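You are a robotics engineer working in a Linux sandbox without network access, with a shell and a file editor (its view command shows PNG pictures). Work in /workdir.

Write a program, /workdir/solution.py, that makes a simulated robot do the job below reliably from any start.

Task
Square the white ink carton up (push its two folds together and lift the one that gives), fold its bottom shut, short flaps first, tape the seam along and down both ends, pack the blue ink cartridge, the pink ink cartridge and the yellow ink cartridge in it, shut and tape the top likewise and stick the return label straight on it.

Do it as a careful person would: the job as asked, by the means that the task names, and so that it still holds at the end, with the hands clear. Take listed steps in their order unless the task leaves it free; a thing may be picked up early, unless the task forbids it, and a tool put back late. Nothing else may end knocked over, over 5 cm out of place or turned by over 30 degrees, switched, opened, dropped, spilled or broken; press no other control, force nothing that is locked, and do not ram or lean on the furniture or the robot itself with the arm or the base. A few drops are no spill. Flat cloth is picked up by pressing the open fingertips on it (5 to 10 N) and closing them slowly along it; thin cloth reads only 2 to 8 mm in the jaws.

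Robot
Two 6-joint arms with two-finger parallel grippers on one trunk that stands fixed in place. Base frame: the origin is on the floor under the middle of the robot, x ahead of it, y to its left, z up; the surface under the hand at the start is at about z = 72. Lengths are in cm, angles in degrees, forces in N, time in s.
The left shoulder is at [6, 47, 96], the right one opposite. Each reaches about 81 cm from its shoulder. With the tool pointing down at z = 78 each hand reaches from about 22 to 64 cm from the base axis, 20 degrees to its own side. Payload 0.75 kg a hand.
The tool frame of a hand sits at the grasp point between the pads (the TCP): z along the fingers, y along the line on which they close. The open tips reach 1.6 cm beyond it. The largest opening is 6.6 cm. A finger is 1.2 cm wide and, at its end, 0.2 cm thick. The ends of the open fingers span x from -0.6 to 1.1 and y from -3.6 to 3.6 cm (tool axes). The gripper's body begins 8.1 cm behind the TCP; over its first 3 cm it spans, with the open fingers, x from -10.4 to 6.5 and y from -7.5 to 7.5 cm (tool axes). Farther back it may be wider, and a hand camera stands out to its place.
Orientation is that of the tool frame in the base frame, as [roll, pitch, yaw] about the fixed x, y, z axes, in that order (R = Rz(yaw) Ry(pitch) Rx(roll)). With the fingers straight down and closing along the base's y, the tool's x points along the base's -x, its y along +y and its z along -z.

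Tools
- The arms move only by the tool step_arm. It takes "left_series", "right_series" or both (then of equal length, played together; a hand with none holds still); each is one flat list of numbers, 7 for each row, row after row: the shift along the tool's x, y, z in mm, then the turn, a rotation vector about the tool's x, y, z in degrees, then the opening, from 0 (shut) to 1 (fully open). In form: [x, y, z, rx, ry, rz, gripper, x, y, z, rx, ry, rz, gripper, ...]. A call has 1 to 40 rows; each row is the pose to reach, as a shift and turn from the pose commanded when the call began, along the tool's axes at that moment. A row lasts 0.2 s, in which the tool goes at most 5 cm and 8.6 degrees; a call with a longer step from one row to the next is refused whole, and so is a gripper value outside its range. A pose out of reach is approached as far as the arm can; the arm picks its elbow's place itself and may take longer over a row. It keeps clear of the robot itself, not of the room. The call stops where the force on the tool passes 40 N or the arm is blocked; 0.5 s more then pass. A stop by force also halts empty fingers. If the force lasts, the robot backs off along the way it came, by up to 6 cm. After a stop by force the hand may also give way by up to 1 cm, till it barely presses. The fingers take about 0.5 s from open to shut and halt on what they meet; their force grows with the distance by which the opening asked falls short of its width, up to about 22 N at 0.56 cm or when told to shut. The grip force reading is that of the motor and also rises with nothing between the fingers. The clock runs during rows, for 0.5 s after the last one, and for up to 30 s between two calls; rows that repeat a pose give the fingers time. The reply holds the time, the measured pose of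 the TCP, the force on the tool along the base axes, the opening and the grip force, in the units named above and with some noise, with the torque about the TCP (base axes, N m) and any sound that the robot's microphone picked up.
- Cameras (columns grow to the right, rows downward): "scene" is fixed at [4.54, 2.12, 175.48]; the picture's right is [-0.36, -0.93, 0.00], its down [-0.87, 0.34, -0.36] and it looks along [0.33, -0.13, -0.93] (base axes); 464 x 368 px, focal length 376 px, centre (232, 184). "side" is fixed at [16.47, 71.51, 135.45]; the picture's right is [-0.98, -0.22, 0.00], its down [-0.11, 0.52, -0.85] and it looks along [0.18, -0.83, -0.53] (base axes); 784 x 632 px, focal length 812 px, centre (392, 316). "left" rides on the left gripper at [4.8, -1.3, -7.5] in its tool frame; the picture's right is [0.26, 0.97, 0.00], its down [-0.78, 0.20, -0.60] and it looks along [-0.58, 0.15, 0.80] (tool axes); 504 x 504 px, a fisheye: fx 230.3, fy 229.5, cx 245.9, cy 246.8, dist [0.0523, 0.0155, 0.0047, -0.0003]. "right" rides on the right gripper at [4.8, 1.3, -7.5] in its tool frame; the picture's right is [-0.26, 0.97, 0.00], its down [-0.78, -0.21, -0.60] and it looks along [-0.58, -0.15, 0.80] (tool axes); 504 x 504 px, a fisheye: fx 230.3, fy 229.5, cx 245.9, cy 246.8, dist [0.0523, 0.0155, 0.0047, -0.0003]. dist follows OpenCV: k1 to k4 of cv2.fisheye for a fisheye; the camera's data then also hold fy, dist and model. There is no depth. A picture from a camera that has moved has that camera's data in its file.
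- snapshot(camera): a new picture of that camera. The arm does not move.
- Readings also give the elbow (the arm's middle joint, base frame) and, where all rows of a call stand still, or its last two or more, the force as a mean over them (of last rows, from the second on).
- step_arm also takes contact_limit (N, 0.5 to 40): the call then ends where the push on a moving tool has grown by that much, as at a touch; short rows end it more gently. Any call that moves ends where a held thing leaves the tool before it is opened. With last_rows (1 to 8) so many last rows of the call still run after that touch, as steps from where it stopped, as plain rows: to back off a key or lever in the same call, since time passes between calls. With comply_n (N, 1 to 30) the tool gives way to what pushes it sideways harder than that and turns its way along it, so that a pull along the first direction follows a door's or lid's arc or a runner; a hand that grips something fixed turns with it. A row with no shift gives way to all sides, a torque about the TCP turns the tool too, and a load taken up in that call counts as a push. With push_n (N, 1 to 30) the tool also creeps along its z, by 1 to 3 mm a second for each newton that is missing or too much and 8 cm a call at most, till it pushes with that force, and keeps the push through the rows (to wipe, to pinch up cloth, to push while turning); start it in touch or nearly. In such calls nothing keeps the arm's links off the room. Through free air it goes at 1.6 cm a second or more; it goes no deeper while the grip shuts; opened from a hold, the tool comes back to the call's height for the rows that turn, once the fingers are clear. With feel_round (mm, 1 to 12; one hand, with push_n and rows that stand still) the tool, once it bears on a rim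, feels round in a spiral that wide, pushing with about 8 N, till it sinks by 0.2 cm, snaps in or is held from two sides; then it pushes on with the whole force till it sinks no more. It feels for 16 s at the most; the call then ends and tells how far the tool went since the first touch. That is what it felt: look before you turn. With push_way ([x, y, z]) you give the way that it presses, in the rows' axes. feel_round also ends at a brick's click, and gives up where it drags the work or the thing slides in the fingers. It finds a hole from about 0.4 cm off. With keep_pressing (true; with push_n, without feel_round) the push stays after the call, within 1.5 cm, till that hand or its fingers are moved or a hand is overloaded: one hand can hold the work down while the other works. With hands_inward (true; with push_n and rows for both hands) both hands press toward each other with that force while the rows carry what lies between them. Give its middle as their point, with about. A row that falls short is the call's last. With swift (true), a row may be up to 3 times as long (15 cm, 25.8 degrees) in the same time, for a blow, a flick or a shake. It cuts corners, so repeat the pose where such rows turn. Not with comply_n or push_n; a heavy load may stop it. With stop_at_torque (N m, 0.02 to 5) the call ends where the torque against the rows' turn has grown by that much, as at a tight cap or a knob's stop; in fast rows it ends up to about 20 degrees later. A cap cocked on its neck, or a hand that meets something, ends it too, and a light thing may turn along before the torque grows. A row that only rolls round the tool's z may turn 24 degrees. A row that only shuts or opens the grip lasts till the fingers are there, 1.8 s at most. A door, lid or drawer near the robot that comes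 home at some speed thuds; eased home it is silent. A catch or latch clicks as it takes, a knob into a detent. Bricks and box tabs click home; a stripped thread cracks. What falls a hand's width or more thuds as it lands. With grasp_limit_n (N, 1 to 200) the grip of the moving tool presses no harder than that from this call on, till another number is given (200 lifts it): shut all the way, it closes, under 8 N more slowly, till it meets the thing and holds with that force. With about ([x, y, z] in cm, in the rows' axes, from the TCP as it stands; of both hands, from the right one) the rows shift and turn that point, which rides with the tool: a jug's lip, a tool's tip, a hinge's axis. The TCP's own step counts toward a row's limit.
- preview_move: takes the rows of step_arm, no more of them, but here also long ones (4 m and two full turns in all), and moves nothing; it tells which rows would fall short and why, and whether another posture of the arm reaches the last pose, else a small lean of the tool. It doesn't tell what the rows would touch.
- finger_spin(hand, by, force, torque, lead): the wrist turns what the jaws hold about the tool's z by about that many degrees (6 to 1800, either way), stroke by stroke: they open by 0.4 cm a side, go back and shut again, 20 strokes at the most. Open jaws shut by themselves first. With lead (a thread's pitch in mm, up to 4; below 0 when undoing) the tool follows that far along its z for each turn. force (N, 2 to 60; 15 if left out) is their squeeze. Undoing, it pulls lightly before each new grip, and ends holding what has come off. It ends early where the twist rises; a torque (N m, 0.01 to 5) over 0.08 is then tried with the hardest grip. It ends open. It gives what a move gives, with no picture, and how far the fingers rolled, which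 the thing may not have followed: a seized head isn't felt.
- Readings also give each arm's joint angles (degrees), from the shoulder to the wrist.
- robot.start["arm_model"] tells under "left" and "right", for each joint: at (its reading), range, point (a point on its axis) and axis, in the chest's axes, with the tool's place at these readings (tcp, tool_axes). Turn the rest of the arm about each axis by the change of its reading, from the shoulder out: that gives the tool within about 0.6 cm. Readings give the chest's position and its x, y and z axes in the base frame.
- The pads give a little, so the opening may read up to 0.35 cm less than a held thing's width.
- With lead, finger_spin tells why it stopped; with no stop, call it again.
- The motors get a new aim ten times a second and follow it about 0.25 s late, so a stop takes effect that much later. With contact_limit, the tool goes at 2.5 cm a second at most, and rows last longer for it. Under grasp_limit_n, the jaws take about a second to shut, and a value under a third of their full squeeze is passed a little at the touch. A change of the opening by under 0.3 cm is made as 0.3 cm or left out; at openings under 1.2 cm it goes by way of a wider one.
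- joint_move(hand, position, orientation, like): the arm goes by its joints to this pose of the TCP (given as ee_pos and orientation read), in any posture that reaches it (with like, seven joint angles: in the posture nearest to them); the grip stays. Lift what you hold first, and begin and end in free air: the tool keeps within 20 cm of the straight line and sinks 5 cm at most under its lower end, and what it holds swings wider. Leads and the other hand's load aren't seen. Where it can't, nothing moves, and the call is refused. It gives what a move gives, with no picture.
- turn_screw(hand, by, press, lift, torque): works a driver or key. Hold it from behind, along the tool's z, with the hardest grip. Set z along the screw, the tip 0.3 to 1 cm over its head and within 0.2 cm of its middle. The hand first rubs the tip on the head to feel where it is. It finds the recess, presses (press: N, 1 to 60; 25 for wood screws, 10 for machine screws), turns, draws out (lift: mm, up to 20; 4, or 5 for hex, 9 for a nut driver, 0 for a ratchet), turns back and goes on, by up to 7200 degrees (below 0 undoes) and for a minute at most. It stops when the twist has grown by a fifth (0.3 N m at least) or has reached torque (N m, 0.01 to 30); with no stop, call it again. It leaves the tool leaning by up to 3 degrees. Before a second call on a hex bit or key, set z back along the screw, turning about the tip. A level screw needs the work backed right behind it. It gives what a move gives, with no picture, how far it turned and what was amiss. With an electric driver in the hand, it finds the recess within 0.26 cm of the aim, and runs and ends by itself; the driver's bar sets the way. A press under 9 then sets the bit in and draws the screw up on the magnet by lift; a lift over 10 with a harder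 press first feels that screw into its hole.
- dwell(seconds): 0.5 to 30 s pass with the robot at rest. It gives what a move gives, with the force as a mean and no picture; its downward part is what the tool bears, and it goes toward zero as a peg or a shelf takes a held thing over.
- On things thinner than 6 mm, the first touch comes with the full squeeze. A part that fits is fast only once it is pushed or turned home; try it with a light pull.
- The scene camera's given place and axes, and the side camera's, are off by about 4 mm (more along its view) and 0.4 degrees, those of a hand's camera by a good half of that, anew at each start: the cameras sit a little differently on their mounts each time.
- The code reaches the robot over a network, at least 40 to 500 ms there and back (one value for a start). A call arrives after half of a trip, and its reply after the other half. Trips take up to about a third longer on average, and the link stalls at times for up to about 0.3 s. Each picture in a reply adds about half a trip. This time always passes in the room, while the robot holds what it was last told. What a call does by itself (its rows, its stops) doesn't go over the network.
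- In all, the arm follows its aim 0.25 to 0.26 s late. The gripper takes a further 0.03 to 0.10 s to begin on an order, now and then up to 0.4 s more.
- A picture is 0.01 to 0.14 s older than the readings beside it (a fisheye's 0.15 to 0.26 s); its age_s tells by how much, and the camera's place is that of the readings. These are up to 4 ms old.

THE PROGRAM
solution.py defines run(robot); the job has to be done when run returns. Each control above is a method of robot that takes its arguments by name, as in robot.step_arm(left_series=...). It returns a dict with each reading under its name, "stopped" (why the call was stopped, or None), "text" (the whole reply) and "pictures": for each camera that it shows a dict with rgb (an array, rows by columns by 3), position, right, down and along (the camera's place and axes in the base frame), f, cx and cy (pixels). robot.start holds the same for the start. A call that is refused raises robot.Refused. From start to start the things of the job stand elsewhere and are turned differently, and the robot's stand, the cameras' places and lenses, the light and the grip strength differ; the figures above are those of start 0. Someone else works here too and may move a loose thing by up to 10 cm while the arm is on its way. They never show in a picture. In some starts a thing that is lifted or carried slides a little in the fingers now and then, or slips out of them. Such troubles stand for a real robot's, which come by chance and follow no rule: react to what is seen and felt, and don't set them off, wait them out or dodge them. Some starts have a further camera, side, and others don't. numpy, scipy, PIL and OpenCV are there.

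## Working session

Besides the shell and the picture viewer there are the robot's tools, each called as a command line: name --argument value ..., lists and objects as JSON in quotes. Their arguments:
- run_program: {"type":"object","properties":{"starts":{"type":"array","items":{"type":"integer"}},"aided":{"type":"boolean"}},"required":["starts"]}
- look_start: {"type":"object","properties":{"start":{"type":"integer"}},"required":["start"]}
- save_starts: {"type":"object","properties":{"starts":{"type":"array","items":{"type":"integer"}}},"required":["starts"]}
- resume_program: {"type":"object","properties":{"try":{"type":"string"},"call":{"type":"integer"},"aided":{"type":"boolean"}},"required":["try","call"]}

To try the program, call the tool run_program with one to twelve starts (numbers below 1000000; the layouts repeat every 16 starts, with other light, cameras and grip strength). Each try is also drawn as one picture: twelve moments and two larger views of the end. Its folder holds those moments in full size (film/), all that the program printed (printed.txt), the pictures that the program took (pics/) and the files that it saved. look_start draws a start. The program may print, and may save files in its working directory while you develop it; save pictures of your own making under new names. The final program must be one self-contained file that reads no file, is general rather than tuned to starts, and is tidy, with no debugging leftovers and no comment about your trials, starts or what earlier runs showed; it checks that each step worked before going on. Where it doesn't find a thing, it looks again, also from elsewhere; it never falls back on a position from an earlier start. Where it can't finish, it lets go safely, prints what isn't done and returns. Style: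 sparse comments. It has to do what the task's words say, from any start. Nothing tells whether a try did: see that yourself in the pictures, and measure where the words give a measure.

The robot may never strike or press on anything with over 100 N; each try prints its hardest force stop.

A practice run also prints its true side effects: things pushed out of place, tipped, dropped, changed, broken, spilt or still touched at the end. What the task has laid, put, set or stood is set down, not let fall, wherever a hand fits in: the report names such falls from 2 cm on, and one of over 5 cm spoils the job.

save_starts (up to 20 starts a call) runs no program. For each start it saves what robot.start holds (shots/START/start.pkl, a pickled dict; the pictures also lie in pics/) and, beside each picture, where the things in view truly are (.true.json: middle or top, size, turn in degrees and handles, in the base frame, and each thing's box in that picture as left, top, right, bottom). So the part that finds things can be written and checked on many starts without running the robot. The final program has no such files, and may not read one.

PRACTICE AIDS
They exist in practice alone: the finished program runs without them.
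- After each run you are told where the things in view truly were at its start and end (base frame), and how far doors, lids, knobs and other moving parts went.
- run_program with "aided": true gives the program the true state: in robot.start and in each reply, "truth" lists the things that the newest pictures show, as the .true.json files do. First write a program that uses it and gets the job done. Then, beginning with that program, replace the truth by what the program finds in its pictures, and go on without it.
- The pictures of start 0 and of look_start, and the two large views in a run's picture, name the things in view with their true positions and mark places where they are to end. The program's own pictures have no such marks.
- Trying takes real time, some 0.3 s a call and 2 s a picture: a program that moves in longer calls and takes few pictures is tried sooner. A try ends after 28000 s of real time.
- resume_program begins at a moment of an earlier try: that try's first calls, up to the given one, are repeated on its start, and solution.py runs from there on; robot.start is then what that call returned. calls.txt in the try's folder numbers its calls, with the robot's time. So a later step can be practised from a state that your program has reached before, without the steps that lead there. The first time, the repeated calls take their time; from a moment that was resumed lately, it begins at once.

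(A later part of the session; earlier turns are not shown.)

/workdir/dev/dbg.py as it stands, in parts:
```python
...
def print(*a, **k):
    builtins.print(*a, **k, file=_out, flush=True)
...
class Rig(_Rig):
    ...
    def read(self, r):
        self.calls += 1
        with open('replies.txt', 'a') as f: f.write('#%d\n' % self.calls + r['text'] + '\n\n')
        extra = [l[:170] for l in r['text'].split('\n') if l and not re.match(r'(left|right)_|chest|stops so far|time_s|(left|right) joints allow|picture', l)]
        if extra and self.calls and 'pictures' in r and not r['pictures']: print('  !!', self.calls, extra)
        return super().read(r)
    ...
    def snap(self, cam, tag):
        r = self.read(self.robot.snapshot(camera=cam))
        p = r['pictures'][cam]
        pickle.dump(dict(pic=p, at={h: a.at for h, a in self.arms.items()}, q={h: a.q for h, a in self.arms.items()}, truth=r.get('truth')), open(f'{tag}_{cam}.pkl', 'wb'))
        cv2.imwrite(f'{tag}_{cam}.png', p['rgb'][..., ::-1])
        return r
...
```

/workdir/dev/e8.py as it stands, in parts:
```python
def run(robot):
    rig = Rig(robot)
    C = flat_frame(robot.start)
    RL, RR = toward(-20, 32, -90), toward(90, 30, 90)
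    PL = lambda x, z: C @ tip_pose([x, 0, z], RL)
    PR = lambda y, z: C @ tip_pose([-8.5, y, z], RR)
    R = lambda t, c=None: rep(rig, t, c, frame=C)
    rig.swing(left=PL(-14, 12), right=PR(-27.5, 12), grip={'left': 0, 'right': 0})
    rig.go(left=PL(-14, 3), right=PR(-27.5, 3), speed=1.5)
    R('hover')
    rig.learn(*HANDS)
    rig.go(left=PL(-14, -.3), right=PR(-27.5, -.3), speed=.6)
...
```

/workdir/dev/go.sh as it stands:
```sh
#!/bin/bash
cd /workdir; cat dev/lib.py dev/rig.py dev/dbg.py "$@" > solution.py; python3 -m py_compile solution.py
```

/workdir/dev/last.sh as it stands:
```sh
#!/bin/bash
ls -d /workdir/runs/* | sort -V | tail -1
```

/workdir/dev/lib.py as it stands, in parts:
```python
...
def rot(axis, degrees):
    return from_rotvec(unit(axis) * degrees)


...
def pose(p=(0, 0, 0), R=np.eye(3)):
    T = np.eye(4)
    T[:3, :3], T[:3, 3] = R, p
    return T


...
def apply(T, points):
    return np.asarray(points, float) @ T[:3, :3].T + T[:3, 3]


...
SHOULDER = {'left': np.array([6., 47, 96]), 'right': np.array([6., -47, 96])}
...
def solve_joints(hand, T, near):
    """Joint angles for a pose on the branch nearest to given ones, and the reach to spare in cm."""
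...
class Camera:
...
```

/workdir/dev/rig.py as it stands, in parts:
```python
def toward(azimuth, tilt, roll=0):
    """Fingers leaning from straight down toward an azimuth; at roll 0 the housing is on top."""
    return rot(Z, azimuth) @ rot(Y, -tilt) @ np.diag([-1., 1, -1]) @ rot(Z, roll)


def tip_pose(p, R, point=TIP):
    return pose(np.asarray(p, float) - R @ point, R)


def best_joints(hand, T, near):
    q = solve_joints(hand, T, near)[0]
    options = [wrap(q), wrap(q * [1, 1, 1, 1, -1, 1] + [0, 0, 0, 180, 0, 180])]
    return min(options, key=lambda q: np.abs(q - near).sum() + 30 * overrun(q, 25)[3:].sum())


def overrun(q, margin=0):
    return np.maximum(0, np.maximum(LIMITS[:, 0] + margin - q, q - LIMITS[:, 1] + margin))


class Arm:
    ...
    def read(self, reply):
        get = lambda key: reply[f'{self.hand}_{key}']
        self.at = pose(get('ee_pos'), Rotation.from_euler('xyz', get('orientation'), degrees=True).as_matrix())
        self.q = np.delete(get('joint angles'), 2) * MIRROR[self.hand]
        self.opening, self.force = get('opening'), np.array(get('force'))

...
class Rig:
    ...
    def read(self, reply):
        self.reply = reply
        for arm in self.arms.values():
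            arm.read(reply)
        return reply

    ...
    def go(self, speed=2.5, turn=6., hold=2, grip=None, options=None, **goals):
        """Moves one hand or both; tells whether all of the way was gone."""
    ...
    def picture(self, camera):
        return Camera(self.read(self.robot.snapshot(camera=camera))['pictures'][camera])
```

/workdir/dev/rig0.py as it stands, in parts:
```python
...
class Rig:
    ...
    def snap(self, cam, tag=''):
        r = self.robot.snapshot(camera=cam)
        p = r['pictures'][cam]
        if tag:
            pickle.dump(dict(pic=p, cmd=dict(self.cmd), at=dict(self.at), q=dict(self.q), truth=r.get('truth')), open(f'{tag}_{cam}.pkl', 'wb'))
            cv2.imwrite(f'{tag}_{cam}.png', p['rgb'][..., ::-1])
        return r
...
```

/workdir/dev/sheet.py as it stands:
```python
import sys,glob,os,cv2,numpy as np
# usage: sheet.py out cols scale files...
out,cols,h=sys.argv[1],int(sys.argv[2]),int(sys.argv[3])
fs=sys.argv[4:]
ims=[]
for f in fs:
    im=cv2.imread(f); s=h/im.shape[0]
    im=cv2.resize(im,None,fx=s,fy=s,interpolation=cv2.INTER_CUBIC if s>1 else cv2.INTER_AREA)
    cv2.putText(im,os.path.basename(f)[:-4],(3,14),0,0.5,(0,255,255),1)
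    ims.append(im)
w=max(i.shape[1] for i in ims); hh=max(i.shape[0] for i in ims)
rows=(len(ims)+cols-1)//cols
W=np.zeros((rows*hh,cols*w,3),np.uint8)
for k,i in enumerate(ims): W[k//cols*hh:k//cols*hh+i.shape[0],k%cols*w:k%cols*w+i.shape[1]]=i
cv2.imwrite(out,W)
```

run_program --starts '[10]' --aided true

```text
start 10: the program crashed; ended at 10 s after 4 calls; force stops 0; side effects: none; picture: runs/014_start10/film.png
truly, at the start (base frame, cm): blue ink cartridge middle [33.6, -36.6, 74.6], turned 2.0 degrees; white ink carton inside top [35.8, 8.3, 79.8], turned -84.0 degrees; pink ink cartridge middle [57.6, -37.4, 74.6], turned -176.0 degrees; yellow ink cartridge middle [42.9, -32.7, 74.6], turned -174.0 degrees; return label middle [57.2, 30.0, 79.5], turned -119.0 degrees; white ink carton left wall middle [39.8, 12.3, 72.8], turned to 2.0 degrees (shut 90.0, open 0.0); white ink carton left top flap middle [48.3, 13.2, 72.8], turned to 0.0 degrees (shut 90.0, open 0.0); white ink carton front top flap middle [49.0, 9.8, 72.2], turned to 0.0 degrees (shut 90.0, open 0.0); white ink carton left bottom flap middle [31.4, 11.3, 72.8], turned to 0.0 degrees (shut 90.0, open 0.0); white ink carton front bottom flap middle [31.4, 7.8, 72.2], turned to 0.0 degrees (shut 90.0, open 0.0); white ink carton back wall middle [41.9, -6.1, 73.1], turned to 178.0 degrees (shut 90.0, open 0.0); white ink carton back top flap middle [50.7, -5.1, 73.1], turned to 0.0 degrees (shut 90.0, open 0.0); white ink carton back bottom flap middle [33.0, -7.1, 73.1], turned to 0.0 degrees (shut 90.0, open 0.0); white ink carton right wall middle [42.3, -9.6, 72.4], turned to 2.0 degrees (shut 90.0, open 0.0); white ink carton right top flap middle [50.7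, -8.7, 72.4], turned to -0.0 degrees (shut 90.0, open 0.0); white ink carton right bottom flap middle [33.8, -10.6, 72.4], turned to -0.0 degrees (shut 90.0, open 0.0)
truly, at the end (base frame, cm): blue ink cartridge middle [33.6, -36.6, 74.6], turned 2.0 degrees; white ink carton inside top [35.8, 8.3, 79.8], turned -84.0 degrees; pink ink cartridge middle [57.6, -37.4, 74.6], turned -176.0 degrees; yellow ink cartridge middle [42.9, -32.7, 74.6], turned -174.0 degrees; return label middle [57.2, 30.0, 79.5], turned -119.0 degrees; white ink carton right bottom flap middle [33.8, -10.6, 72.4], turned to -0.0 degrees (shut 90.0, open 0.0); white ink carton back bottom flap middle [33.0, -7.1, 73.1], turned to 0.0 degrees (shut 90.0, open 0.0); white ink carton right wall middle [42.3, -9.6, 72.4], turned to 2.0 degrees (shut 90.0, open 0.0); white ink carton front bottom flap middle [31.4, 7.8, 72.2], turned to 0.0 degrees (shut 90.0, open 0.0); white ink carton back wall middle [41.9, -6.1, 73.1], turned to 178.0 degrees (shut 90.0, open 0.0); white ink carton left bottom flap middle [31.4, 11.3, 72.8], turned to 0.0 degrees (shut 90.0, open 0.0); white ink carton right top flap middle [50.7, -8.7, 72.4], turned to -0.0 degrees (shut 90.0, open 0.0); white ink carton left wall middle [39.8, 12.3, 72.8], turned to 2.0 degrees (shut 90.0, open 0.0); white ink carton back top flap middle [50.7, -5.1, 73.1], turned to 0.0 degrees (shut 90.0, open 0.0); white ink carton front top flap middle [49.0, 9.8, 72.2], turned to 0.0 degrees (shut 90.0, open 0.0); white ink carton left top flap middle [48.3, 13.2, 72.8], turned to 0.0 degrees (shut 90.0, open 0.0)
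truly, parts that move: white ink carton left wall turns from 90 (shut) to 0 (open) degrees: 2 at the start, 2 to 2 on the way, 2 at the end; white ink carton left top flap turns from 90 (shut) to 0 (open) degrees: 0 at the start, 0 to 0 on the way, 0 at the end; white ink carton front top flap turns from 90 (shut) to 0 (open) degrees: 0 at the start, 0 to 0 on the way, 0 at the end; white ink carton left bottom flap turns from 90 (shut) to 0 (open) degrees: 0 at the start, 0 to 0 on the way, 0 at the end; white ink carton front bottom flap turns from 90 (shut) to 0 (open) degrees: 0 at the start, 0 to 0 on the way, 0 at the end; white ink carton back wall turns from 90 (shut) to 0 (open) degrees: 178 at the start, 178 to 178 on the way, 178 at the end; white ink carton back top flap turns from 90 (shut) to 0 (open) degrees: 0 at the start, 0 to 0 on the way, 0 at the end; white ink carton back bottom flap turns from 90 (shut) to 0 (open) degrees: 0 at the start, 0 to 0 on the way, 0 at the end
Traceback (most recent call last):
  File "solution.py", line 368, in run
    R('a0', 'left right')
    ~^^^^^^^^^^^^^^^^^^^^
  File "solution.py", line 362, in <lambda>
    R = lambda t, c=None: rep(rig, t, c, frame=C)
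                          ~~~^^^^^^^^^^^^^^^^^^^^
  File "solution.py", line 346, in rep
    for c in (cam or '').split(): r = rig.snap(c, tag)
                                      ~~~~~~~~^^^^^^^^
  File "solution.py", line 322, in snap
    r = self.read(self.robot.snapshot(camera=cam))
  File "solution.py", line 314, in read
    return super().read(r)
           ~~~~~~~~~~~~^^^
  File "solution.py", line 220, in read
    arm.read(reply)
    ~~~~~~~~^^^^^^^
  File "solution.py", line 180, in read
    self.at = pose(get('ee_pos'), Rotation.from_euler('xyz', get('orientation'), degrees=True).as_matrix())
                   ~~~^^^^^^^^^^
  File "solution.py", line 179, in <lambda>
    get = lambda key: reply[f'{self.hand}_{key}']
                      ~~~~~^^^^^^^^^^^^^^^^^^^^^^
KeyError: 'left_ee_pos'
```

```bash
cd $(/workdir/dev/last.sh); pwd; cat out.txt; python3 /workdir/dev/sheet.py /workdir/v/a.png 3 400 in_left.png pin_left.png under_right.png a3_left.png a3_right.png a3_side.png
```

```text
/workdir/runs/014_start10
  !! 1 ['stopped in row 15 (left hand): the arm was blocked; the commanded pose is now the measured one']
  !! limits left [ -75.67   26.93   82.6   -68.3     3.79 -203.74] [-62.7   34.3  113.89  68.13  32.4  -26.6 ]
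  !! 2 ['left hand out of reach, approached as far as the arm can: row 17 (row 17: joint 6 at its end (1 is at the shoulder); short by 2.3 cm and 4.0 degrees)']
hover l -13.7,-11.0,11.8 lag -0.3,1.5,-1.5 F 2,-5,-5 | r -9.2,-25.5,10.9 lag -0.2,-0.3,-0.6 F 1,0,3 |  LW=2
  !! limits left [ -75.67   26.7   106.2    59.1    10.8  -211.43] [ -69.9    37.62  112.98   71.5    30.43 -174.3 ]
  !! 3 ['left hand out of reach, approached as far as the arm can: row 2 (row 2: joint 6 at its end (1 is at the shoulder); short by 0.6 cm and 1.0 degrees)'][ WARN:0@0.005] global loadsave.cpp:275 findDecoder imread_('in_left.png'): can't open/read file: check file path/integrity
Traceback (most recent call last):
  File "/workdir/dev/sheet.py", line 7, in <module>
    im=cv2.imread(f); s=h/im.shape[0]
                          ^^^^^^^^
AttributeError: 'NoneType' object has no attribute 'shape'
```

View /workdir/v/a.png

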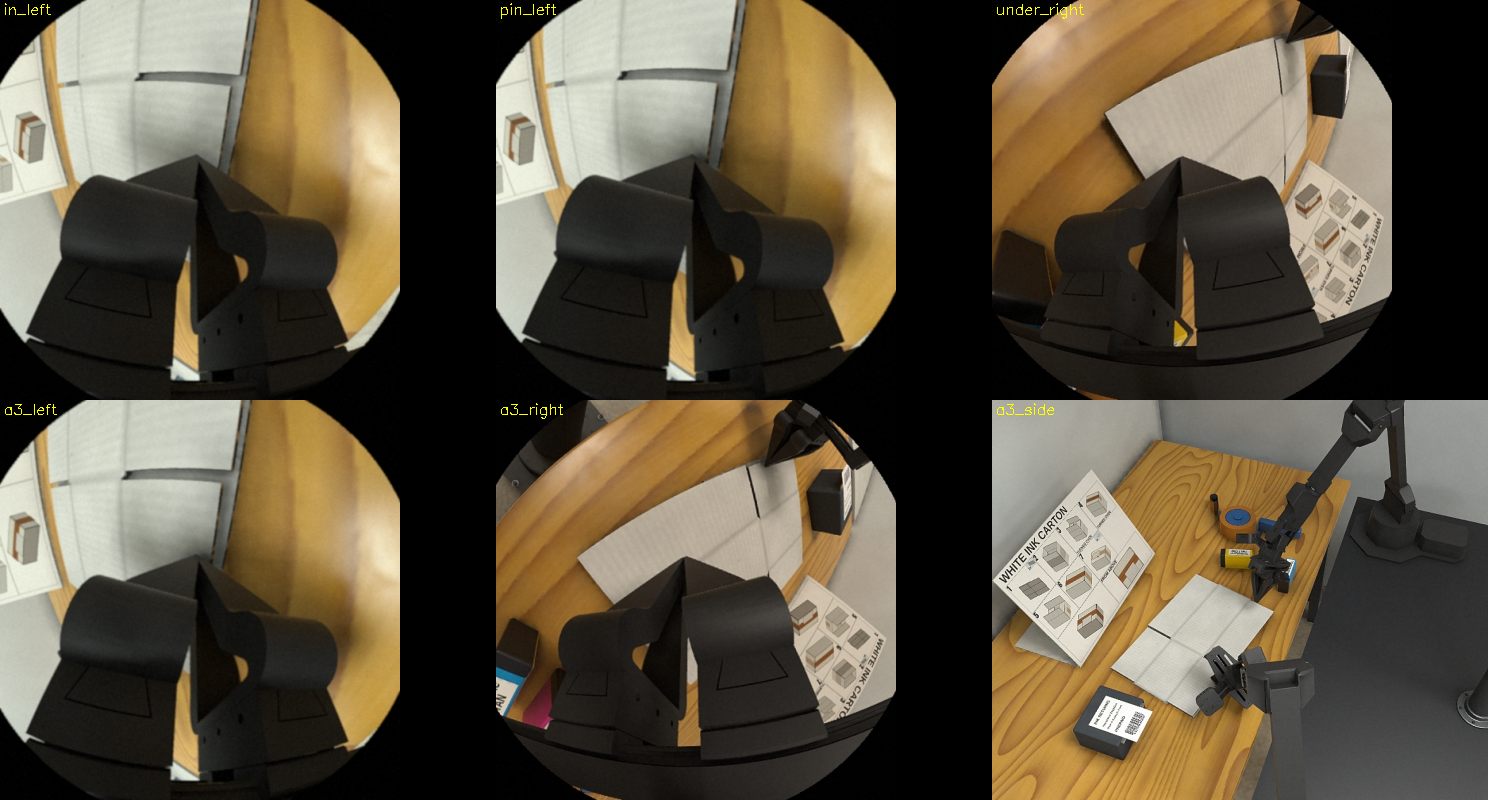

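```bash
cd /workdir; grep -E "^#|left_(ee|ori|joint|force)|stopped" runs/014_start10/replies.txt | head -14; cat > dev/ik.py <<'E'
import sys
exec(open('/workdir/dev/lib.py').read()+open('/workdir/dev/rig.py').read())
np.set_printoptions(precision=1,suppress=True,linewidth=200)
HOME={'left':np.array([-55.2,32.3,58.7,0,89.8,-55.3]),'right':np.array([26.1,-6.2,113.6,0,73.2,26])}
def ik(h,T,tag=''):
    q=best_joints(h,T,HOME[h]); print(tag,h,q,'spare %.1f'%solve_joints(h,T,q)[1],'OVER' if overrun(q).any() else '')
    return q
E
python3 - <<'E'
exec(open('/workdir/dev/ik.py').read())
C=pose([40.3,8.8,72],rot(Z,6))
for R in (toward(-20,32,-90),toward(-20,32,90),toward(-20,32,0)):
  for z in (12,0): ik('left',C@tip_pose([-14,0,z],R))
for z in (12,0): ik('right',C@tip_pose([-8.5,-27.5,z],toward(90,30,90)))
E
```

```text
#0
left_ee_pos: [41.25, 6.69, 95.14]
left_orientation: [179.4, -0.6, 179.9]
left_force: [-2.0, -0.8, 0.1]
left_joint angles: [48.8, 40.1, 0.0, 49.9, 0.0, 90.9, 48.7]
#1
left_ee_pos: [28.77, -12.9, 92.98]
left_orientation: [-124.3, -14.9, -168.2]
left_force: [-1.6, 3.0, 0.1]
left_joint angles: [62.7, 34.3, 0.0, 82.6, 68.3, 22.9, 26.6]
stopped in row 15 (left hand): the arm was blocked; the commanded pose is now the measured one
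#2
left_ee_pos: [27.48, -2.49, 84.96]
left_orientation: [-138.7, -10.3, -134.6]
 left [ -75.6   19.1  112.9 -134.7  -41.    -4.9] spare 22.3 
 left [ -75.6   37.1  113.1 -113.5  -30.5  -30.8] spare 22.4 
 left [-76.1  20.  111.4  44.8  41.7  -4.6] spare 21.7 
 left [-76.1  37.7 111.6  64.9  31.1 -29.4] spare 21.8 
 left [-75.5  19.6 111.8  44.7  41.4 -94. ] spare 21.9 
 left [ -75.5   37.2  112.1   65.2   30.8 -119.1] spare 22.0 
 right [ 29.2  14.2 120.1  43.6  41.8  -9.1] spare 25.4 
 right [ 29.2  33.6 120.7  66.6  30.  -37.1] spare 25.6 
```

```bash
cd /workdir; python3 - <<'E'
s=open('/workdir/dev/rig.py').read()
s=s.replace("""        return Camera(self.read(self.robot.snapshot(camera=camera))['pictures'][camera])""","""        return Camera(self.robot.snapshot(camera=camera)['pictures'][camera])""")
open('/workdir/dev/rig.py','w').write(s)
s=open('/workdir/dev/dbg.py').read()
s=s.replace("r = self.read(self.robot.snapshot(camera=cam))","r = self.robot.snapshot(camera=cam)")
s=s.replace("if extra and self.calls and 'pictures' in r and not r['pictures']:","if extra and self.calls:")
open('/workdir/dev/dbg.py','w').write(s)
E
head -12 runs/012_start3/calls.txt | cut -c1-150; sed -i 's/toward(-20, 32, -90)/toward(-20, 32, 90)/' dev/e8.py; dev/go.sh dev/e8.py
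```

```text
1 5.2 s step_arm
2 8.6 s step_arm
3 9.1 s snapshot
4 9.8 s snapshot
5 11.6 s step_arm
6 13.4 s step_arm
7 15.2 s step_arm
8 17.9 s step_arm
9 18.4 s snapshot
10 21.3 s step_arm
11 21.9 s snapshot
12 25.0 s step_arm
```

run_program --starts '[10]' --aided true

```text
start 10: the program ran to its end; ended at 43 s after 24 calls; force stops 0; side effects: none; picture: runs/015_start10/film.png
truly, at the start (base frame, cm): blue ink cartridge middle [33.6, -36.6, 74.6], turned 2.0 degrees; white ink carton inside top [35.8, 8.3, 79.8], turned -84.0 degrees; pink ink cartridge middle [57.6, -37.4, 74.6], turned -176.0 degrees; yellow ink cartridge middle [42.9, -32.7, 74.6], turned -174.0 degrees; return label middle [57.2, 30.0, 79.5], turned -119.0 degrees; white ink carton left wall middle [39.8, 12.3, 72.8], turned to 2.0 degrees (shut 90.0, open 0.0); white ink carton left top flap middle [48.3, 13.2, 72.8], turned to 0.0 degrees (shut 90.0, open 0.0); white ink carton front top flap middle [49.0, 9.8, 72.2], turned to 0.0 degrees (shut 90.0, open 0.0); white ink carton left bottom flap middle [31.4, 11.3, 72.8], turned to 0.0 degrees (shut 90.0, open 0.0); white ink carton front bottom flap middle [31.4, 7.8, 72.2], turned to 0.0 degrees (shut 90.0, open 0.0); white ink carton back wall middle [41.9, -6.1, 73.1], turned to 178.0 degrees (shut 90.0, open 0.0); white ink carton back top flap middle [50.7, -5.1, 73.1], turned to 0.0 degrees (shut 90.0, open 0.0); white ink carton back bottom flap middle [33.0, -7.1, 73.1], turned to 0.0 degrees (shut 90.0, open 0.0); white ink carton right wall middle [42.3, -9.6, 72.4], turned to 2.0 degrees (shut 90.0, open 0.0); white ink carton right top flap middle [50.7, -8.7, 72.4], turned to -0.0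 degrees (shut 90.0, open 0.0); white ink carton right bottom flap middle [33.8, -10.6, 72.4], turned to -0.0 degrees (shut 90.0, open 0.0)
truly, at the end (base frame, cm): white ink carton middle [40.2, 8.8, 72.2], turned -84.0 degrees; blue ink cartridge middle [33.6, -36.6, 74.6], turned 2.0 degrees; white ink carton inside top [35.8, 8.3, 79.8], turned -84.0 degrees; pink ink cartridge middle [57.6, -37.4, 74.6], turned -176.0 degrees; yellow ink cartridge middle [42.9, -32.7, 74.6], turned -174.0 degrees; return label middle [57.2, 30.0, 79.5], turned -119.0 degrees; white ink carton front bottom flap middle [31.4, 7.8, 72.2], turned to 0.0 degrees (shut 90.0, open 0.0); white ink carton left bottom flap middle [31.4, 11.3, 72.8], turned to 0.0 degrees (shut 90.0, open 0.0); white ink carton right bottom flap middle [33.8, -10.6, 72.4], turned to -0.0 degrees (shut 90.0, open 0.0); white ink carton left wall middle [39.8, 12.3, 72.8], turned to 2.0 degrees (shut 90.0, open 0.0); white ink carton back bottom flap middle [33.0, -7.1, 73.1], turned to 0.0 degrees (shut 90.0, open 0.0); white ink carton right wall middle [42.3, -9.6, 72.4], turned to 2.0 degrees (shut 90.0, open 0.0); white ink carton back wall middle [41.9, -6.1, 73.1], turned to 178.0 degrees (shut 90.0, open 0.0); white ink carton right top flap middle [50.7, -8.7, 72.4], turned to -0.0 degrees (shut 90.0, open 0.0); white ink carton left top flap middle [48.3, 13.2, 72.8], turned to 0.0 degrees (shut 90.0, open 0.0); white ink carton front top flap middle [49.0, 9.8, 72.2], turned to 0.0 degrees (shut 90.0, open 0.0)
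truly, parts that move: white ink carton left wall turns from 90 (shut) to 0 (open) degrees: 2 at the start, 2 to 2 on the way, 2 at the end; white ink carton left top flap turns from 90 (shut) to 0 (open) degrees: 0 at the start, 0 to 0 on the way, 0 at the end; white ink carton front top flap turns from 90 (shut) to 0 (open) degrees: 0 at the start, 0 to 0 on the way, 0 at the end; white ink carton left bottom flap turns from 90 (shut) to 0 (open) degrees: 0 at the start, 0 to 0 on the way, 0 at the end; white ink carton front bottom flap turns from 90 (shut) to 0 (open) degrees: 0 at the start, 0 to 0 on the way, 0 at the end; white ink carton back wall turns from 90 (shut) to 0 (open) degrees: 178 at the start, 178 to 178 on the way, 178 at the end; white ink carton back top flap turns from 90 (shut) to 0 (open) degrees: 0 at the start, 0 to 0 on the way, 0 at the end; white ink carton back bottom flap turns from 90 (shut) to 0 (open) degrees: 0 at the start, 0 to 0 on the way, 0 at the end
```

```bash
cd $(/workdir/dev/last.sh); pwd; cat out.txt; rm /workdir/v/a.png; python3 /workdir/dev/sheet.py /workdir/v/a.png 3 400 in_left.png pin_left.png under_right.png a3_left.png a3_right.png a3_side.png
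```

```text
/workdir/runs/015_start10
  !! 2 ["left hand out of reach, approached as far as the arm can: row 4 (row 4: the arm would meet the robot's body; short by 1.6 cm and 0.0 degrees)"]
hover l -13.9,-0.1,8.2 lag -0.1,0.1,-2.1 F 0,-1,2 | r -8.4,-27.4,6.2 lag -0.1,-0.1,-0.0 F 2,-0,3 |  LW=2
  !! 3 ["left hand out of reach, approached as far as the arm can: row 1 (row 1: the arm would meet the robot's body; short by 0.5 cm and 0.0 degrees)"]
a0 l -13.9,-0.1,8.2 lag -0.0,0.0,-0.5 F 0,-1,2 | r -8.5,-27.4,5.7 lag 0.1,-0.0,0.1 F -2,-2,2 |  C=[40.2, 8.8, 72.2]/-84/0 LW=2
up l -14.0,0.0,9.1 lag -0.0,-0.0,-0.2 F 1,-1,-1 | r -8.6,-27.5,5.7 lag 0.1,-0.0,0.2 F 1,1,-1 |  C=[40.2, 8.8, 72.2]/-84/0 LW=2
in l -11.6,-0.1,9.1 lag 0.0,0.1,-0.3 F 1,-3,-1 | r -8.6,-27.5,5.7 lag 0.1,-0.0,0.2 F 3,0,-2 |  C=[40.2, 8.8, 72.2]/-84/0 LW=2
pin l -11.7,0.1,7.8 lag 0.1,-0.1,-0.3 F -1,3,-1 | r -8.6,-27.5,5.7 lag 0.1,-0.0,0.2 F 2,0,-1 |  C=[40.2, 8.8, 72.2]/-84/0 LW=2
under l -11.7,0.1,7.9 lag 0.1,-0.1,-0.3 F -1,2,-1 | r -8.5,-25.6,5.8 lag 0.0,0.1,0.1 F -1,-1,-1 |  C=[40.2, 8.8, 72.2]/-84/0 LW=2
a5 l -11.7,0.1,7.9 lag 0.1,-0.1,-0.3 F 0,1,-1 | r -8.5,-25.0,6.8 lag 0.0,0.1,0.1 F -2,-1,-1 |  C=[40.2, 8.8, 72.2]/-84/0 LW=2
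a10 l -11.7,0.0,8.0 lag 0.1,-0.0,-0.4 F -1,2,-1 | r -8.4,-24.7,8.0 lag -0.1,-0.1,0.1 F -0,0,-2 |  C=[40.2, 8.8, 72.2]/-84/0 LW=2
a15 l -11.7,0.0,8.0 lag 0.1,-0.0,-0.4 F -1,2,-0 | r -8.4,-24.5,9.3 lag -0.1,-0.0,-0.0 F 0,1,-0 |  C=[40.2, 8.8, 72.2]/-84/0 LW=2
a25 l -11.7,-0.0,8.0 lag 0.1,0.0,-0.5 F -1,1,0 | r -8.4,-23.7,11.5 lag -0.1,0.0,0.1 F 3,1,-0 |  C=[40.2, 8.8, 72.2]/-84/0 LW=2
a35 l -11.7,-0.0,8.0 lag 0.1,0.0,-0.5 F -0,0,-0 | r -8.5,-22.5,13.7 lag -0.0,0.1,0.0 F 0,1,-1 |  C=[40.2, 8.8, 72.2]/-84/0 LW=2
a45 l -11.7,-0.0,8.0 lag 0.1,0.0,-0.5 F 0,1,-0 | r -8.4,-21.0,15.6 lag -0.1,0.1,0.0 F -1,-1,-1 |  C=[40.2, 8.8, 72.2]/-84/0 LW=2
a3 l -11.7,-0.0,8.0 lag 0.1,0.0,-0.5 F 0,1,-0 | r -8.4,-21.0,15.6 lag -0.1,0.1,0.0 F -1,-1,-1 |  C=[40.2, 8.8, 72.2]/-84/0 LW=2
free l -11.7,-0.0,8.0 lag 0.1,0.0,-0.5 F -1,0,-1 | r -8.5,-27.1,9.9 lag 0.0,0.1,0.1 F -3,-1,-1 |  C=[40.2, 8.8, 72.2]/-84/0 LW=2
free5 l -11.7,-0.0,8.0 lag 0.1,0.0,-0.5 F -1,0,0 | r -8.5,-27.1,10.0 lag -0.0,0.1,0.0 F 0,1,-1 |  C=[40.2, 8.8, 72.2]/-84/0 LW=2
```

View /workdir/v/a.png

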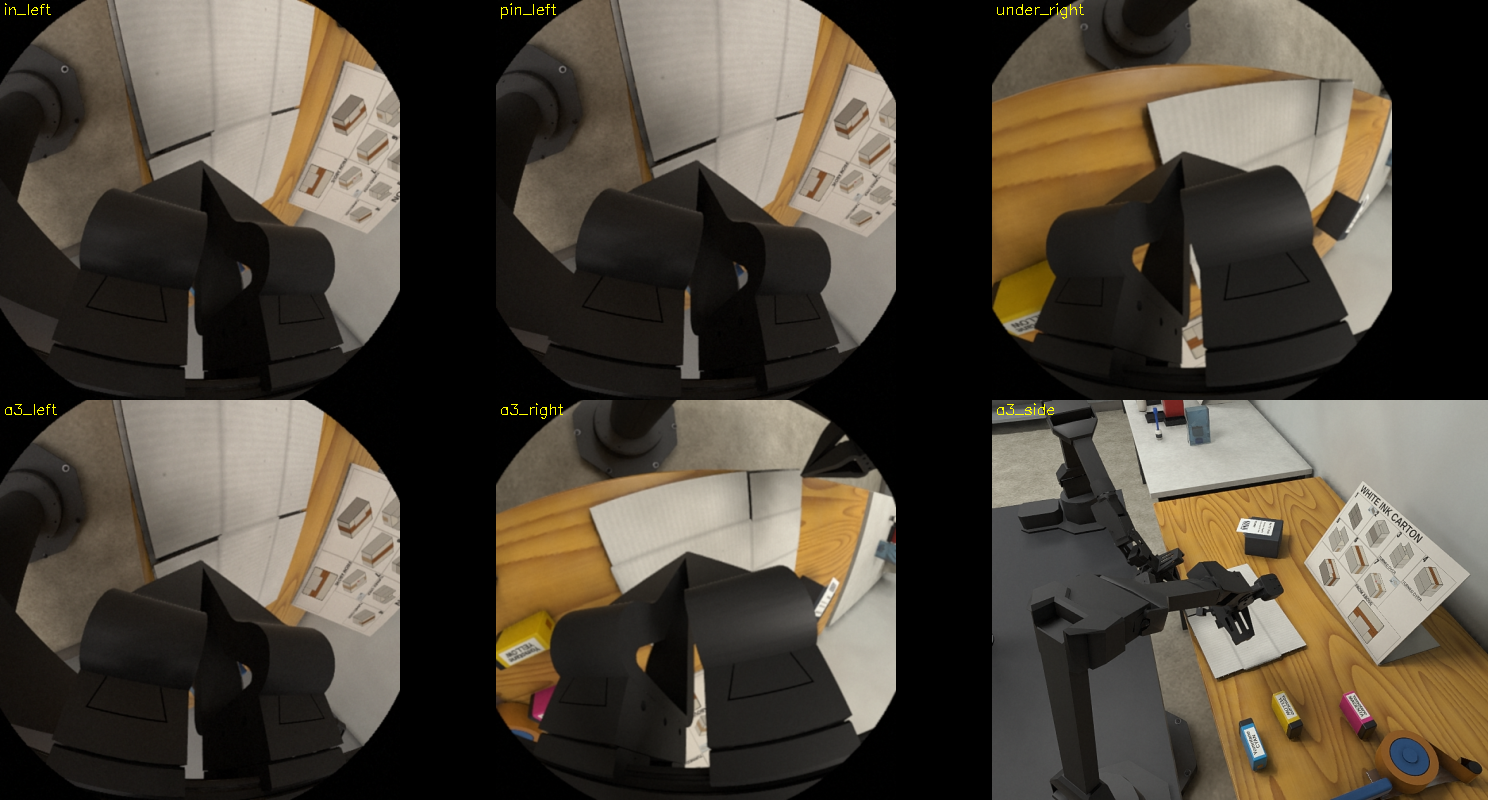

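run_program --starts '[8]' --aided true

```text
start 8: the program ran to its end; ended at 45 s after 24 calls; force stops 0; side effects: none; picture: runs/016_start8/film.png
truly, at the start (base frame, cm): white ink carton middle [49.0, 1.9, 72.2], turned -111.0 degrees; blue ink cartridge middle [35.5, -33.0, 74.6], turned 2.0 degrees; white ink carton inside top [44.8, 3.5, 79.8], turned -111.0 degrees; pink ink cartridge middle [43.1, -36.2, 74.6], turned -5.0 degrees; yellow ink cartridge middle [58.0, -30.7, 74.6], turned -140.0 degrees; return label middle [66.9, 25.2, 79.5], turned -93.0 degrees; white ink carton right wall middle [42.3, -15.3, 72.4], turned to 2.0 degrees (shut 90.0, open 0.0); white ink carton right bottom flap middle [34.4, -12.2, 72.4], turned to -0.0 degrees (shut 90.0, open 0.0); white ink carton back wall middle [43.5, -12.0, 73.1], turned to 178.0 degrees (shut 90.0, open 0.0); white ink carton back bottom flap middle [35.3, -8.8, 73.1], turned to 0.0 degrees (shut 90.0, open 0.0); white ink carton back top flap middle [51.8, -15.3, 73.1], turned to 0.0 degrees (shut 90.0, open 0.0); white ink carton left bottom flap middle [42.4, 8.3, 72.8], turned to 0.0 degrees (shut 90.0, open 0.0); white ink carton front bottom flap middle [40.7, 5.2, 72.2], turned to 0.0 degrees (shut 90.0, open 0.0); blue tape gun middle [50.2, -51.5, 74.9], turned 11.0 degrees; white ink carton left wall middle [50.3, 5.2, 72.8], turned to 2.0 degrees (shut 90.0, open 0.0); white ink carton left top flap middle [58.2, 2.1, 72.8], turned to 0.0 degrees (shut 90.0, open 0.0)
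truly, at the end (base frame, cm): white ink carton middle [50.4, 1.9, 72.2], turned -114.0 degrees; blue ink cartridge middle [35.5, -33.0, 74.6], turned 2.0 degrees; white ink carton inside top [46.4, 3.7, 79.8], turned -114.0 degrees; pink ink cartridge middle [43.1, -36.2, 74.6], turned -5.0 degrees; yellow ink cartridge middle [58.0, -30.7, 74.6], turned -140.0 degrees; return label middle [66.9, 25.2, 79.5], turned -93.0 degrees; white ink carton front bottom flap middle [42.3, 5.5, 72.2], turned to -0.0 degrees (shut 90.0, open 0.0); white ink carton left bottom flap middle [44.1, 8.6, 72.8], turned to 0.1 degrees (shut 90.0, open 0.0); white ink carton back bottom flap middle [36.1, -8.1, 73.1], turned to 0.4 degrees (shut 90.0, open 0.0); white ink carton right bottom flap middle [35.0, -11.5, 72.4], turned to -0.0 degrees (shut 90.0, open 0.0); white ink carton left wall middle [51.9, 5.1, 72.8], turned to 2.0 degrees (shut 90.0, open 0.0); white ink carton back wall middle [44.2, -11.8, 73.1], turned to 178.0 degrees (shut 90.0, open 0.0); white ink carton front top flap middle [58.5, -1.8, 72.2], turned to 0.0 degrees (shut 90.0, open 0.0); white ink carton left top flap middle [59.6, 1.5, 72.8], turned to 0.0 degrees (shut 90.0, open 0.0); white ink carton back top flap middle [52.3, -15.5, 73.1], turned to 0.0 degrees (shut 90.0, open 0.0); label feeder middle [69.5, 25.1, 75.7], turned -93.0 degrees
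truly, parts that move: white ink carton right wall turns from 90 (shut) to 0 (open) degrees: 2 at the start, 2 to 2 on the way, 2 at the end; white ink carton right bottom flap turns from 90 (shut) to 0 (open) degrees: -0 at the start, -0 to -0 on the way, -0 at the end; white ink carton back wall turns from 90 (shut) to 0 (open) degrees: 178 at the start, 178 to 178 on the way, 178 at the end; white ink carton back bottom flap turns from 90 (shut) to 0 (open) degrees: 0 at the start, 0 to 0.4 on the way, 0.4 at the end; white ink carton back top flap turns from 90 (shut) to 0 (open) degrees: 0 at the start, 0 to 0 on the way, 0 at the end; white ink carton left bottom flap turns from 90 (shut) to 0 (open) degrees: 0 at the start, 0 to 0.1 on the way, 0.1 at the end; white ink carton front bottom flap turns from 90 (shut) to 0 (open) degrees: 0 at the start, -0.1 to 0 on the way, -0 at the end; white ink carton left wall turns from 90 (shut) to 0 (open) degrees: 2 at the start, 2 to 2 on the way, 2 at the end
```

```bash
cd $(/workdir/dev/last.sh); pwd; cat out.txt; rm /workdir/v/a.png; python3 /workdir/dev/sheet.py /workdir/v/a.png 3 400 in_left.png pin_left.png under_right.png a3_left.png a3_right.png a3_side.png
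```

```text
/workdir/runs/016_start8
hover l -14.0,-0.1,3.3 lag -0.0,0.1,-0.3 F -2,-0,-1 | r -8.4,-27.5,3.0 lag -0.1,0.0,-0.0 F 1,-0,0 |  C=[49.0, 1.9, 72.2]/-111/0 LW=2
a0 l -13.8,-0.2,0.1 lag -0.2,0.2,-0.4 F -3,4,6 | r -8.4,-27.3,0.0 lag -0.1,-0.2,-0.3 F -2,1,6 |  C=[49.1, 2.0, 72.6]/-111/2 LW=2
up l -14.0,-0.1,0.5 lag -0.0,0.1,0.3 F 2,-2,-2 | r -8.4,-27.5,0.1 lag -0.1,-0.0,0.1 F 2,-0,-2 |  C=[49.0, 2.0, 72.5]/-111/2 LW=2
in l -11.7,0.0,0.7 lag 0.1,-0.0,0.1 F -0,0,1 | r -8.4,-27.5,0.1 lag -0.1,-0.0,0.1 F 2,0,-1 |  C=[49.3, 1.8, 72.5]/-112/2 LW=2
pin l -11.1,-0.1,0.5 lag -0.5,0.1,-1.0 F -4,6,8 | r -8.4,-27.5,0.1 lag -0.1,0.0,0.1 F -0,-3,4 |  C=[49.6, 1.5, 72.5]/-113/1 LW=2
under l -10.9,0.1,0.5 lag -0.7,-0.1,-1.0 F 0,2,3 | r -8.3,-25.8,0.4 lag -0.2,0.3,-0.1 F -3,-4,5 |  C=[50.2, 2.0, 72.4]/-113/1 LW=2
a5 l -11.1,-0.2,0.4 lag -0.5,0.2,-0.9 F -1,2,2 | r -8.6,-25.1,0.9 lag 0.1,0.2,0.3 F 0,1,-3 |  C=[50.4, 1.9, 72.2]/-114/0 LW=2
a10 l -11.1,-0.2,0.4 lag -0.5,0.2,-0.9 F -1,1,2 | r -8.6,-24.9,2.2 lag 0.1,0.1,0.3 F 0,1,-2 |  C=[50.4, 1.9, 72.2]/-114/0 LW=2
a15 l -11.2,-0.2,0.4 lag -0.4,0.2,-0.9 F -2,0,2 | r -8.6,-24.6,3.3 lag 0.1,0.1,0.4 F 0,1,-2 |  C=[50.4, 1.9, 72.2]/-114/0 LW=2
a25 l -11.2,-0.2,0.3 lag -0.4,0.2,-0.8 F 0,1,2 | r -8.7,-24.0,5.5 lag 0.2,0.3,0.5 F -1,-0,-1 |  C=[50.4, 1.9, 72.2]/-114/0 LW=2
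a35 l -11.2,-0.2,0.3 lag -0.4,0.2,-0.8 F -2,0,1 | r -8.7,-22.7,7.7 lag 0.2,0.2,0.3 F 1,2,-1 |  C=[50.4, 1.9, 72.2]/-114/0 LW=2
a45 l -11.2,-0.2,0.3 lag -0.4,0.2,-0.7 F -0,2,1 | r -8.8,-21.2,9.5 lag 0.3,0.3,0.5 F -2,0,-2 |  C=[50.4, 1.9, 72.2]/-114/0 LW=2
a3 l -11.2,-0.2,0.3 lag -0.4,0.2,-0.7 F -0,2,1 | r -8.8,-21.2,9.5 lag 0.3,0.3,0.5 F -2,0,-2 |  C=[50.4, 1.9, 72.2]/-114/0 LW=2
free l -11.2,-0.2,0.2 lag -0.4,0.2,-0.7 F -0,1,1 | r -8.6,-27.0,9.9 lag 0.1,-0.0,0.1 F 2,3,-1 |  C=[50.4, 1.9, 72.2]/-114/0 LW=2
free5 l -11.3,-0.2,0.2 lag -0.3,0.2,-0.6 F -1,1,0 | r -8.6,-27.0,9.8 lag 0.1,0.0,0.2 F 2,2,0 |  C=[50.4, 1.9, 72.2]/-114/0 LW=2
```

View /workdir/v/a.png

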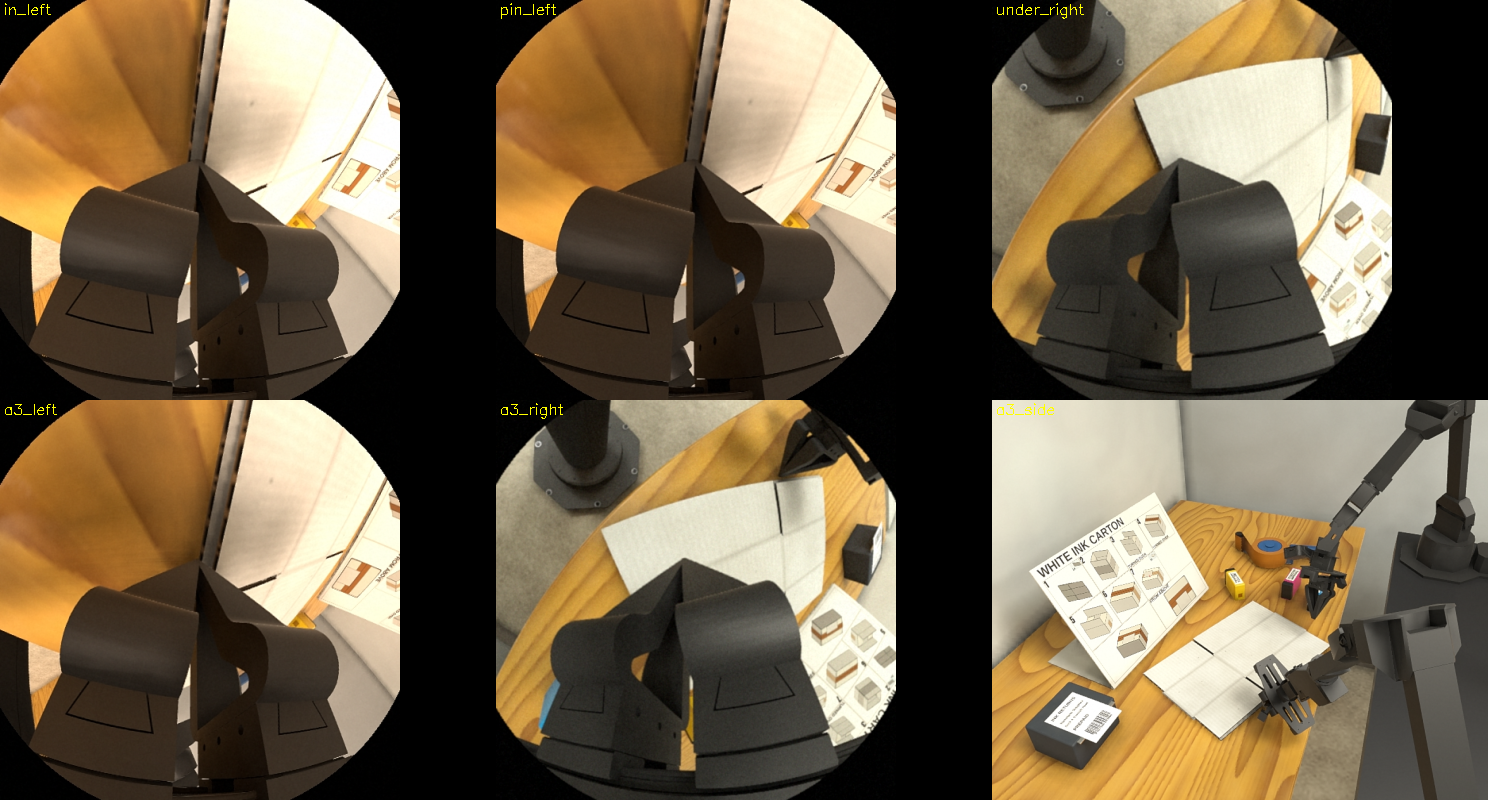

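```bash
cd /workdir; ls runs/016_start8/pics | head -5; cat > dev/e10.py <<'E'
PARK = {'left': np.array([-5., -25, 110, 0, 85, 0]), 'right': np.array([5., -25, 110, 0, 85, 0])}
def run(robot):
    rig = Rig(robot)
    rng = np.random.default_rng(3)
    rig.go(**PARK, grip={'left': 1, 'right': 1})
    rig.snap('scene', 'c00'); rig.snap('side', 'c00')
    for h, s in (('left', 1), ('right', -1)):
        Q = []
        while len(Q) < 30:
            p = np.array([rng.uniform(28, 46), s * rng.uniform(-12, 40), rng.uniform(86, 108)])
            az = math.degrees(math.atan2(*(p - SHOULDER[h])[1::-1]))
            T = pose(p, toward(az + rng.uniform(-70, 70), rng.uniform(-10, 75), rng.uniform(-120, 120)))
            q = best_joints(h, T, PARK[h])
            hit = p + T[:3, 2] * (72 - p[2]) / T[2, 2]
            pts = apply(T, [[-11, 0, -11], [6.5, 0, -8], [0, 7.5, -9], [0, -7.5, -9], [0, 0, -20]])
            if q[4] > 22 and not overrun(q, 15).any() and solve_joints(h, T, q)[1] > 3 and 28 < hit[0] < 75 and abs(hit[1]) < 60 and pts[:, 2].min() > 89 and pts[:, 0].max() < 52:
                Q.append(q)
        q = PARK[h]
        for k in range(len(Q)):
            q = Q.pop(int(np.argmin([np.abs(p - q).max() for p in Q])))
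            rig.go(**{h: q}, speed=4, turn=7.5, hold=1)
            rig.snap(h, 'c%02d' % k)
        rig.go(**{h: PARK[h]})
E
dev/go.sh dev/e10.py
```

```text
000_left.json
000_left.png
000_right.json
000_right.png
000_scene.json
```

run_program --starts '[8,0]'

```text
start 8: the program ran to its end; ended at 196 s after 125 calls; force stops 0; side effects: none; picture: runs/017_start8/film.png
truly, at the start (base frame, cm): white ink carton middle [49.0, 1.9, 72.2], turned -111.0 degrees; blue ink cartridge middle [35.5, -33.0, 74.6], turned 2.0 degrees; white ink carton inside top [44.8, 3.5, 79.8], turned -111.0 degrees; pink ink cartridge middle [43.1, -36.2, 74.6], turned -5.0 degrees; yellow ink cartridge middle [58.0, -30.7, 74.6], turned -140.0 degrees; return label middle [66.9, 25.2, 79.5], turned -93.0 degrees; white ink carton right wall middle [42.3, -15.3, 72.4], turned to 2.0 degrees (shut 90.0, open 0.0); white ink carton right bottom flap middle [34.4, -12.2, 72.4], turned to -0.0 degrees (shut 90.0, open 0.0); white ink carton back wall middle [43.5, -12.0, 73.1], turned to 178.0 degrees (shut 90.0, open 0.0); white ink carton back bottom flap middle [35.3, -8.8, 73.1], turned to 0.0 degrees (shut 90.0, open 0.0); white ink carton back top flap middle [51.8, -15.3, 73.1], turned to 0.0 degrees (shut 90.0, open 0.0); white ink carton left bottom flap middle [42.4, 8.3, 72.8], turned to 0.0 degrees (shut 90.0, open 0.0); white ink carton front bottom flap middle [40.7, 5.2, 72.2], turned to 0.0 degrees (shut 90.0, open 0.0); blue tape gun middle [50.2, -51.5, 74.9], turned 11.0 degrees; white ink carton left wall middle [50.3, 5.2, 72.8], turned to 2.0 degrees (shut 90.0, open 0.0); white ink carton left top flap middle [58.2, 2.1, 72.8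], turned to 0.0 degrees (shut 90.0, open 0.0)
truly, at the end (base frame, cm): white ink carton middle [49.0, 1.9, 72.2], turned -111.0 degrees; blue ink cartridge middle [35.5, -33.0, 74.6], turned 2.0 degrees; white ink carton inside top [44.8, 3.5, 79.8], turned -111.0 degrees; pink ink cartridge middle [43.1, -36.2, 74.6], turned -5.0 degrees; yellow ink cartridge middle [58.0, -30.7, 74.6], turned -140.0 degrees; return label middle [66.9, 25.2, 79.5], turned -93.0 degrees; blue tape gun middle [50.2, -51.5, 74.9], turned 11.0 degrees
truly, parts that move: white ink carton right wall turns from 90 (shut) to 0 (open) degrees: 2 at the start, 2 to 2 on the way, 2 at the end; white ink carton right bottom flap turns from 90 (shut) to 0 (open) degrees: -0 at the start, -0 to -0 on the way, -0 at the end; white ink carton back wall turns from 90 (shut) to 0 (open) degrees: 178 at the start, 178 to 178 on the way, 178 at the end; white ink carton back bottom flap turns from 90 (shut) to 0 (open) degrees: 0 at the start, 0 to 0 on the way, 0 at the end; white ink carton back top flap turns from 90 (shut) to 0 (open) degrees: 0 at the start, 0 to 0 on the way, 0 at the end; white ink carton left bottom flap turns from 90 (shut) to 0 (open) degrees: 0 at the start, 0 to 0 on the way, 0 at the end; white ink carton front bottom flap turns from 90 (shut) to 0 (open) degrees: 0 at the start, 0 to 0 on the way, 0 at the end; white ink carton left wall turns from 90 (shut) to 0 (open) degrees: 2 at the start, 2 to 2 on the way, 2 at the end

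start 0: the program ran to its end; ended at 202 s after 125 calls; force stops 0; side effects: none; picture: runs/017_start0/film.png
truly, at the start (base frame, cm): white ink carton middle [37.8, 0.0, 72.2], turned -90.0 degrees; blue ink cartridge middle [24.3, -34.0, 74.6], turned 3.0 degrees; white ink carton inside top [33.3, 0.0, 79.8], turned -90.0 degrees; pink ink cartridge middle [45.3, -34.6, 74.6], turned -123.0 degrees; yellow ink cartridge middle [35.0, -33.7, 74.6], turned 21.0 degrees; return label middle [45.3, 25.5, 79.5], turned -90.0 degrees; white ink carton left wall middle [37.8, 3.5, 72.8], turned to 2.0 degrees (shut 90.0, open 0.0); white ink carton left bottom flap middle [29.3, 3.5, 72.8], turned to 0.0 degrees (shut 90.0, open 0.0); white ink carton front bottom flap middle [28.9, 0.0, 72.2], turned to 0.0 degrees (shut 90.0, open 0.0); white ink carton left top flap middle [46.3, 3.5, 72.8], turned to 0.0 degrees (shut 90.0, open 0.0); blue tape gun middle [41.2, -47.3, 74.9], turned -2.0 degrees; white ink carton front top flap middle [46.7, 0.0, 72.2], turned to 0.0 degrees (shut 90.0, open 0.0); white ink carton right bottom flap middle [29.3, -18.5, 72.4], turned to -0.0 degrees (shut 90.0, open 0.0); white ink carton back wall middle [37.8, -15.0, 73.1], turned to 178.0 degrees (shut 90.0, open 0.0); white ink carton back bottom flap middle [28.9, -15.0, 73.1], turned to 0.0 degrees (shut 90.0, open 0.0); label feeder middle [47.9, 25.5, 75.7], turned -90.0 degrees
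truly, at the end (base frame, cm): white ink carton middle [37.8, 0.0, 72.2], turned -90.0 degrees; blue ink cartridge middle [24.3, -34.0, 74.6], turned 3.0 degrees; white ink carton inside top [33.3, 0.0, 79.8], turned -90.0 degrees; pink ink cartridge middle [45.3, -34.6, 74.6], turned -123.0 degrees; yellow ink cartridge middle [35.0, -33.7, 74.6], turned 21.0 degrees; return label middle [45.3, 25.5, 79.5], turned -90.0 degrees; blue tape gun middle [41.2, -47.3, 74.9], turned -2.0 degrees; label feeder middle [47.9, 25.5, 75.7], turned -90.0 degrees; white ink carton right bottom flap middle [29.3, -18.5, 72.4], turned to -0.0 degrees (shut 90.0, open 0.0)
truly, parts that move: white ink carton left wall turns from 90 (shut) to 0 (open) degrees: 2 at the start, 2 to 2 on the way, 2 at the end; white ink carton left bottom flap turns from 90 (shut) to 0 (open) degrees: 0 at the start, 0 to 0 on the way, 0 at the end; white ink carton front bottom flap turns from 90 (shut) to 0 (open) degrees: 0 at the start, 0 to 0 on the way, 0 at the end; white ink carton left top flap turns from 90 (shut) to 0 (open) degrees: 0 at the start, 0 to 0 on the way, 0 at the end; white ink carton front top flap turns from 90 (shut) to 0 (open) degrees: 0 at the start, 0 to 0 on the way, 0 at the end; white ink carton right bottom flap turns from 90 (shut) to 0 (open) degrees: -0 at the start, -0 to -0 on the way, -0 at the end; white ink carton back wall turns from 90 (shut) to 0 (open) degrees: 178 at the start, 178 to 178 on the way, 178 at the end; white ink carton back bottom flap turns from 90 (shut) to 0 (open) degrees: 0 at the start, 0 to 0 on the way, 0 at the end
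```

```bash
cd /workdir/runs/017_start8; cat out.txt ../017_start0/out.txt; rm /workdir/v/a.png; python3 /workdir/dev/sheet.py /workdir/v/a.png 6 260 c00_scene.png c00_side.png c0[0-4]_left.png c0[0-4]_right.png
```

```text
(no output)
```

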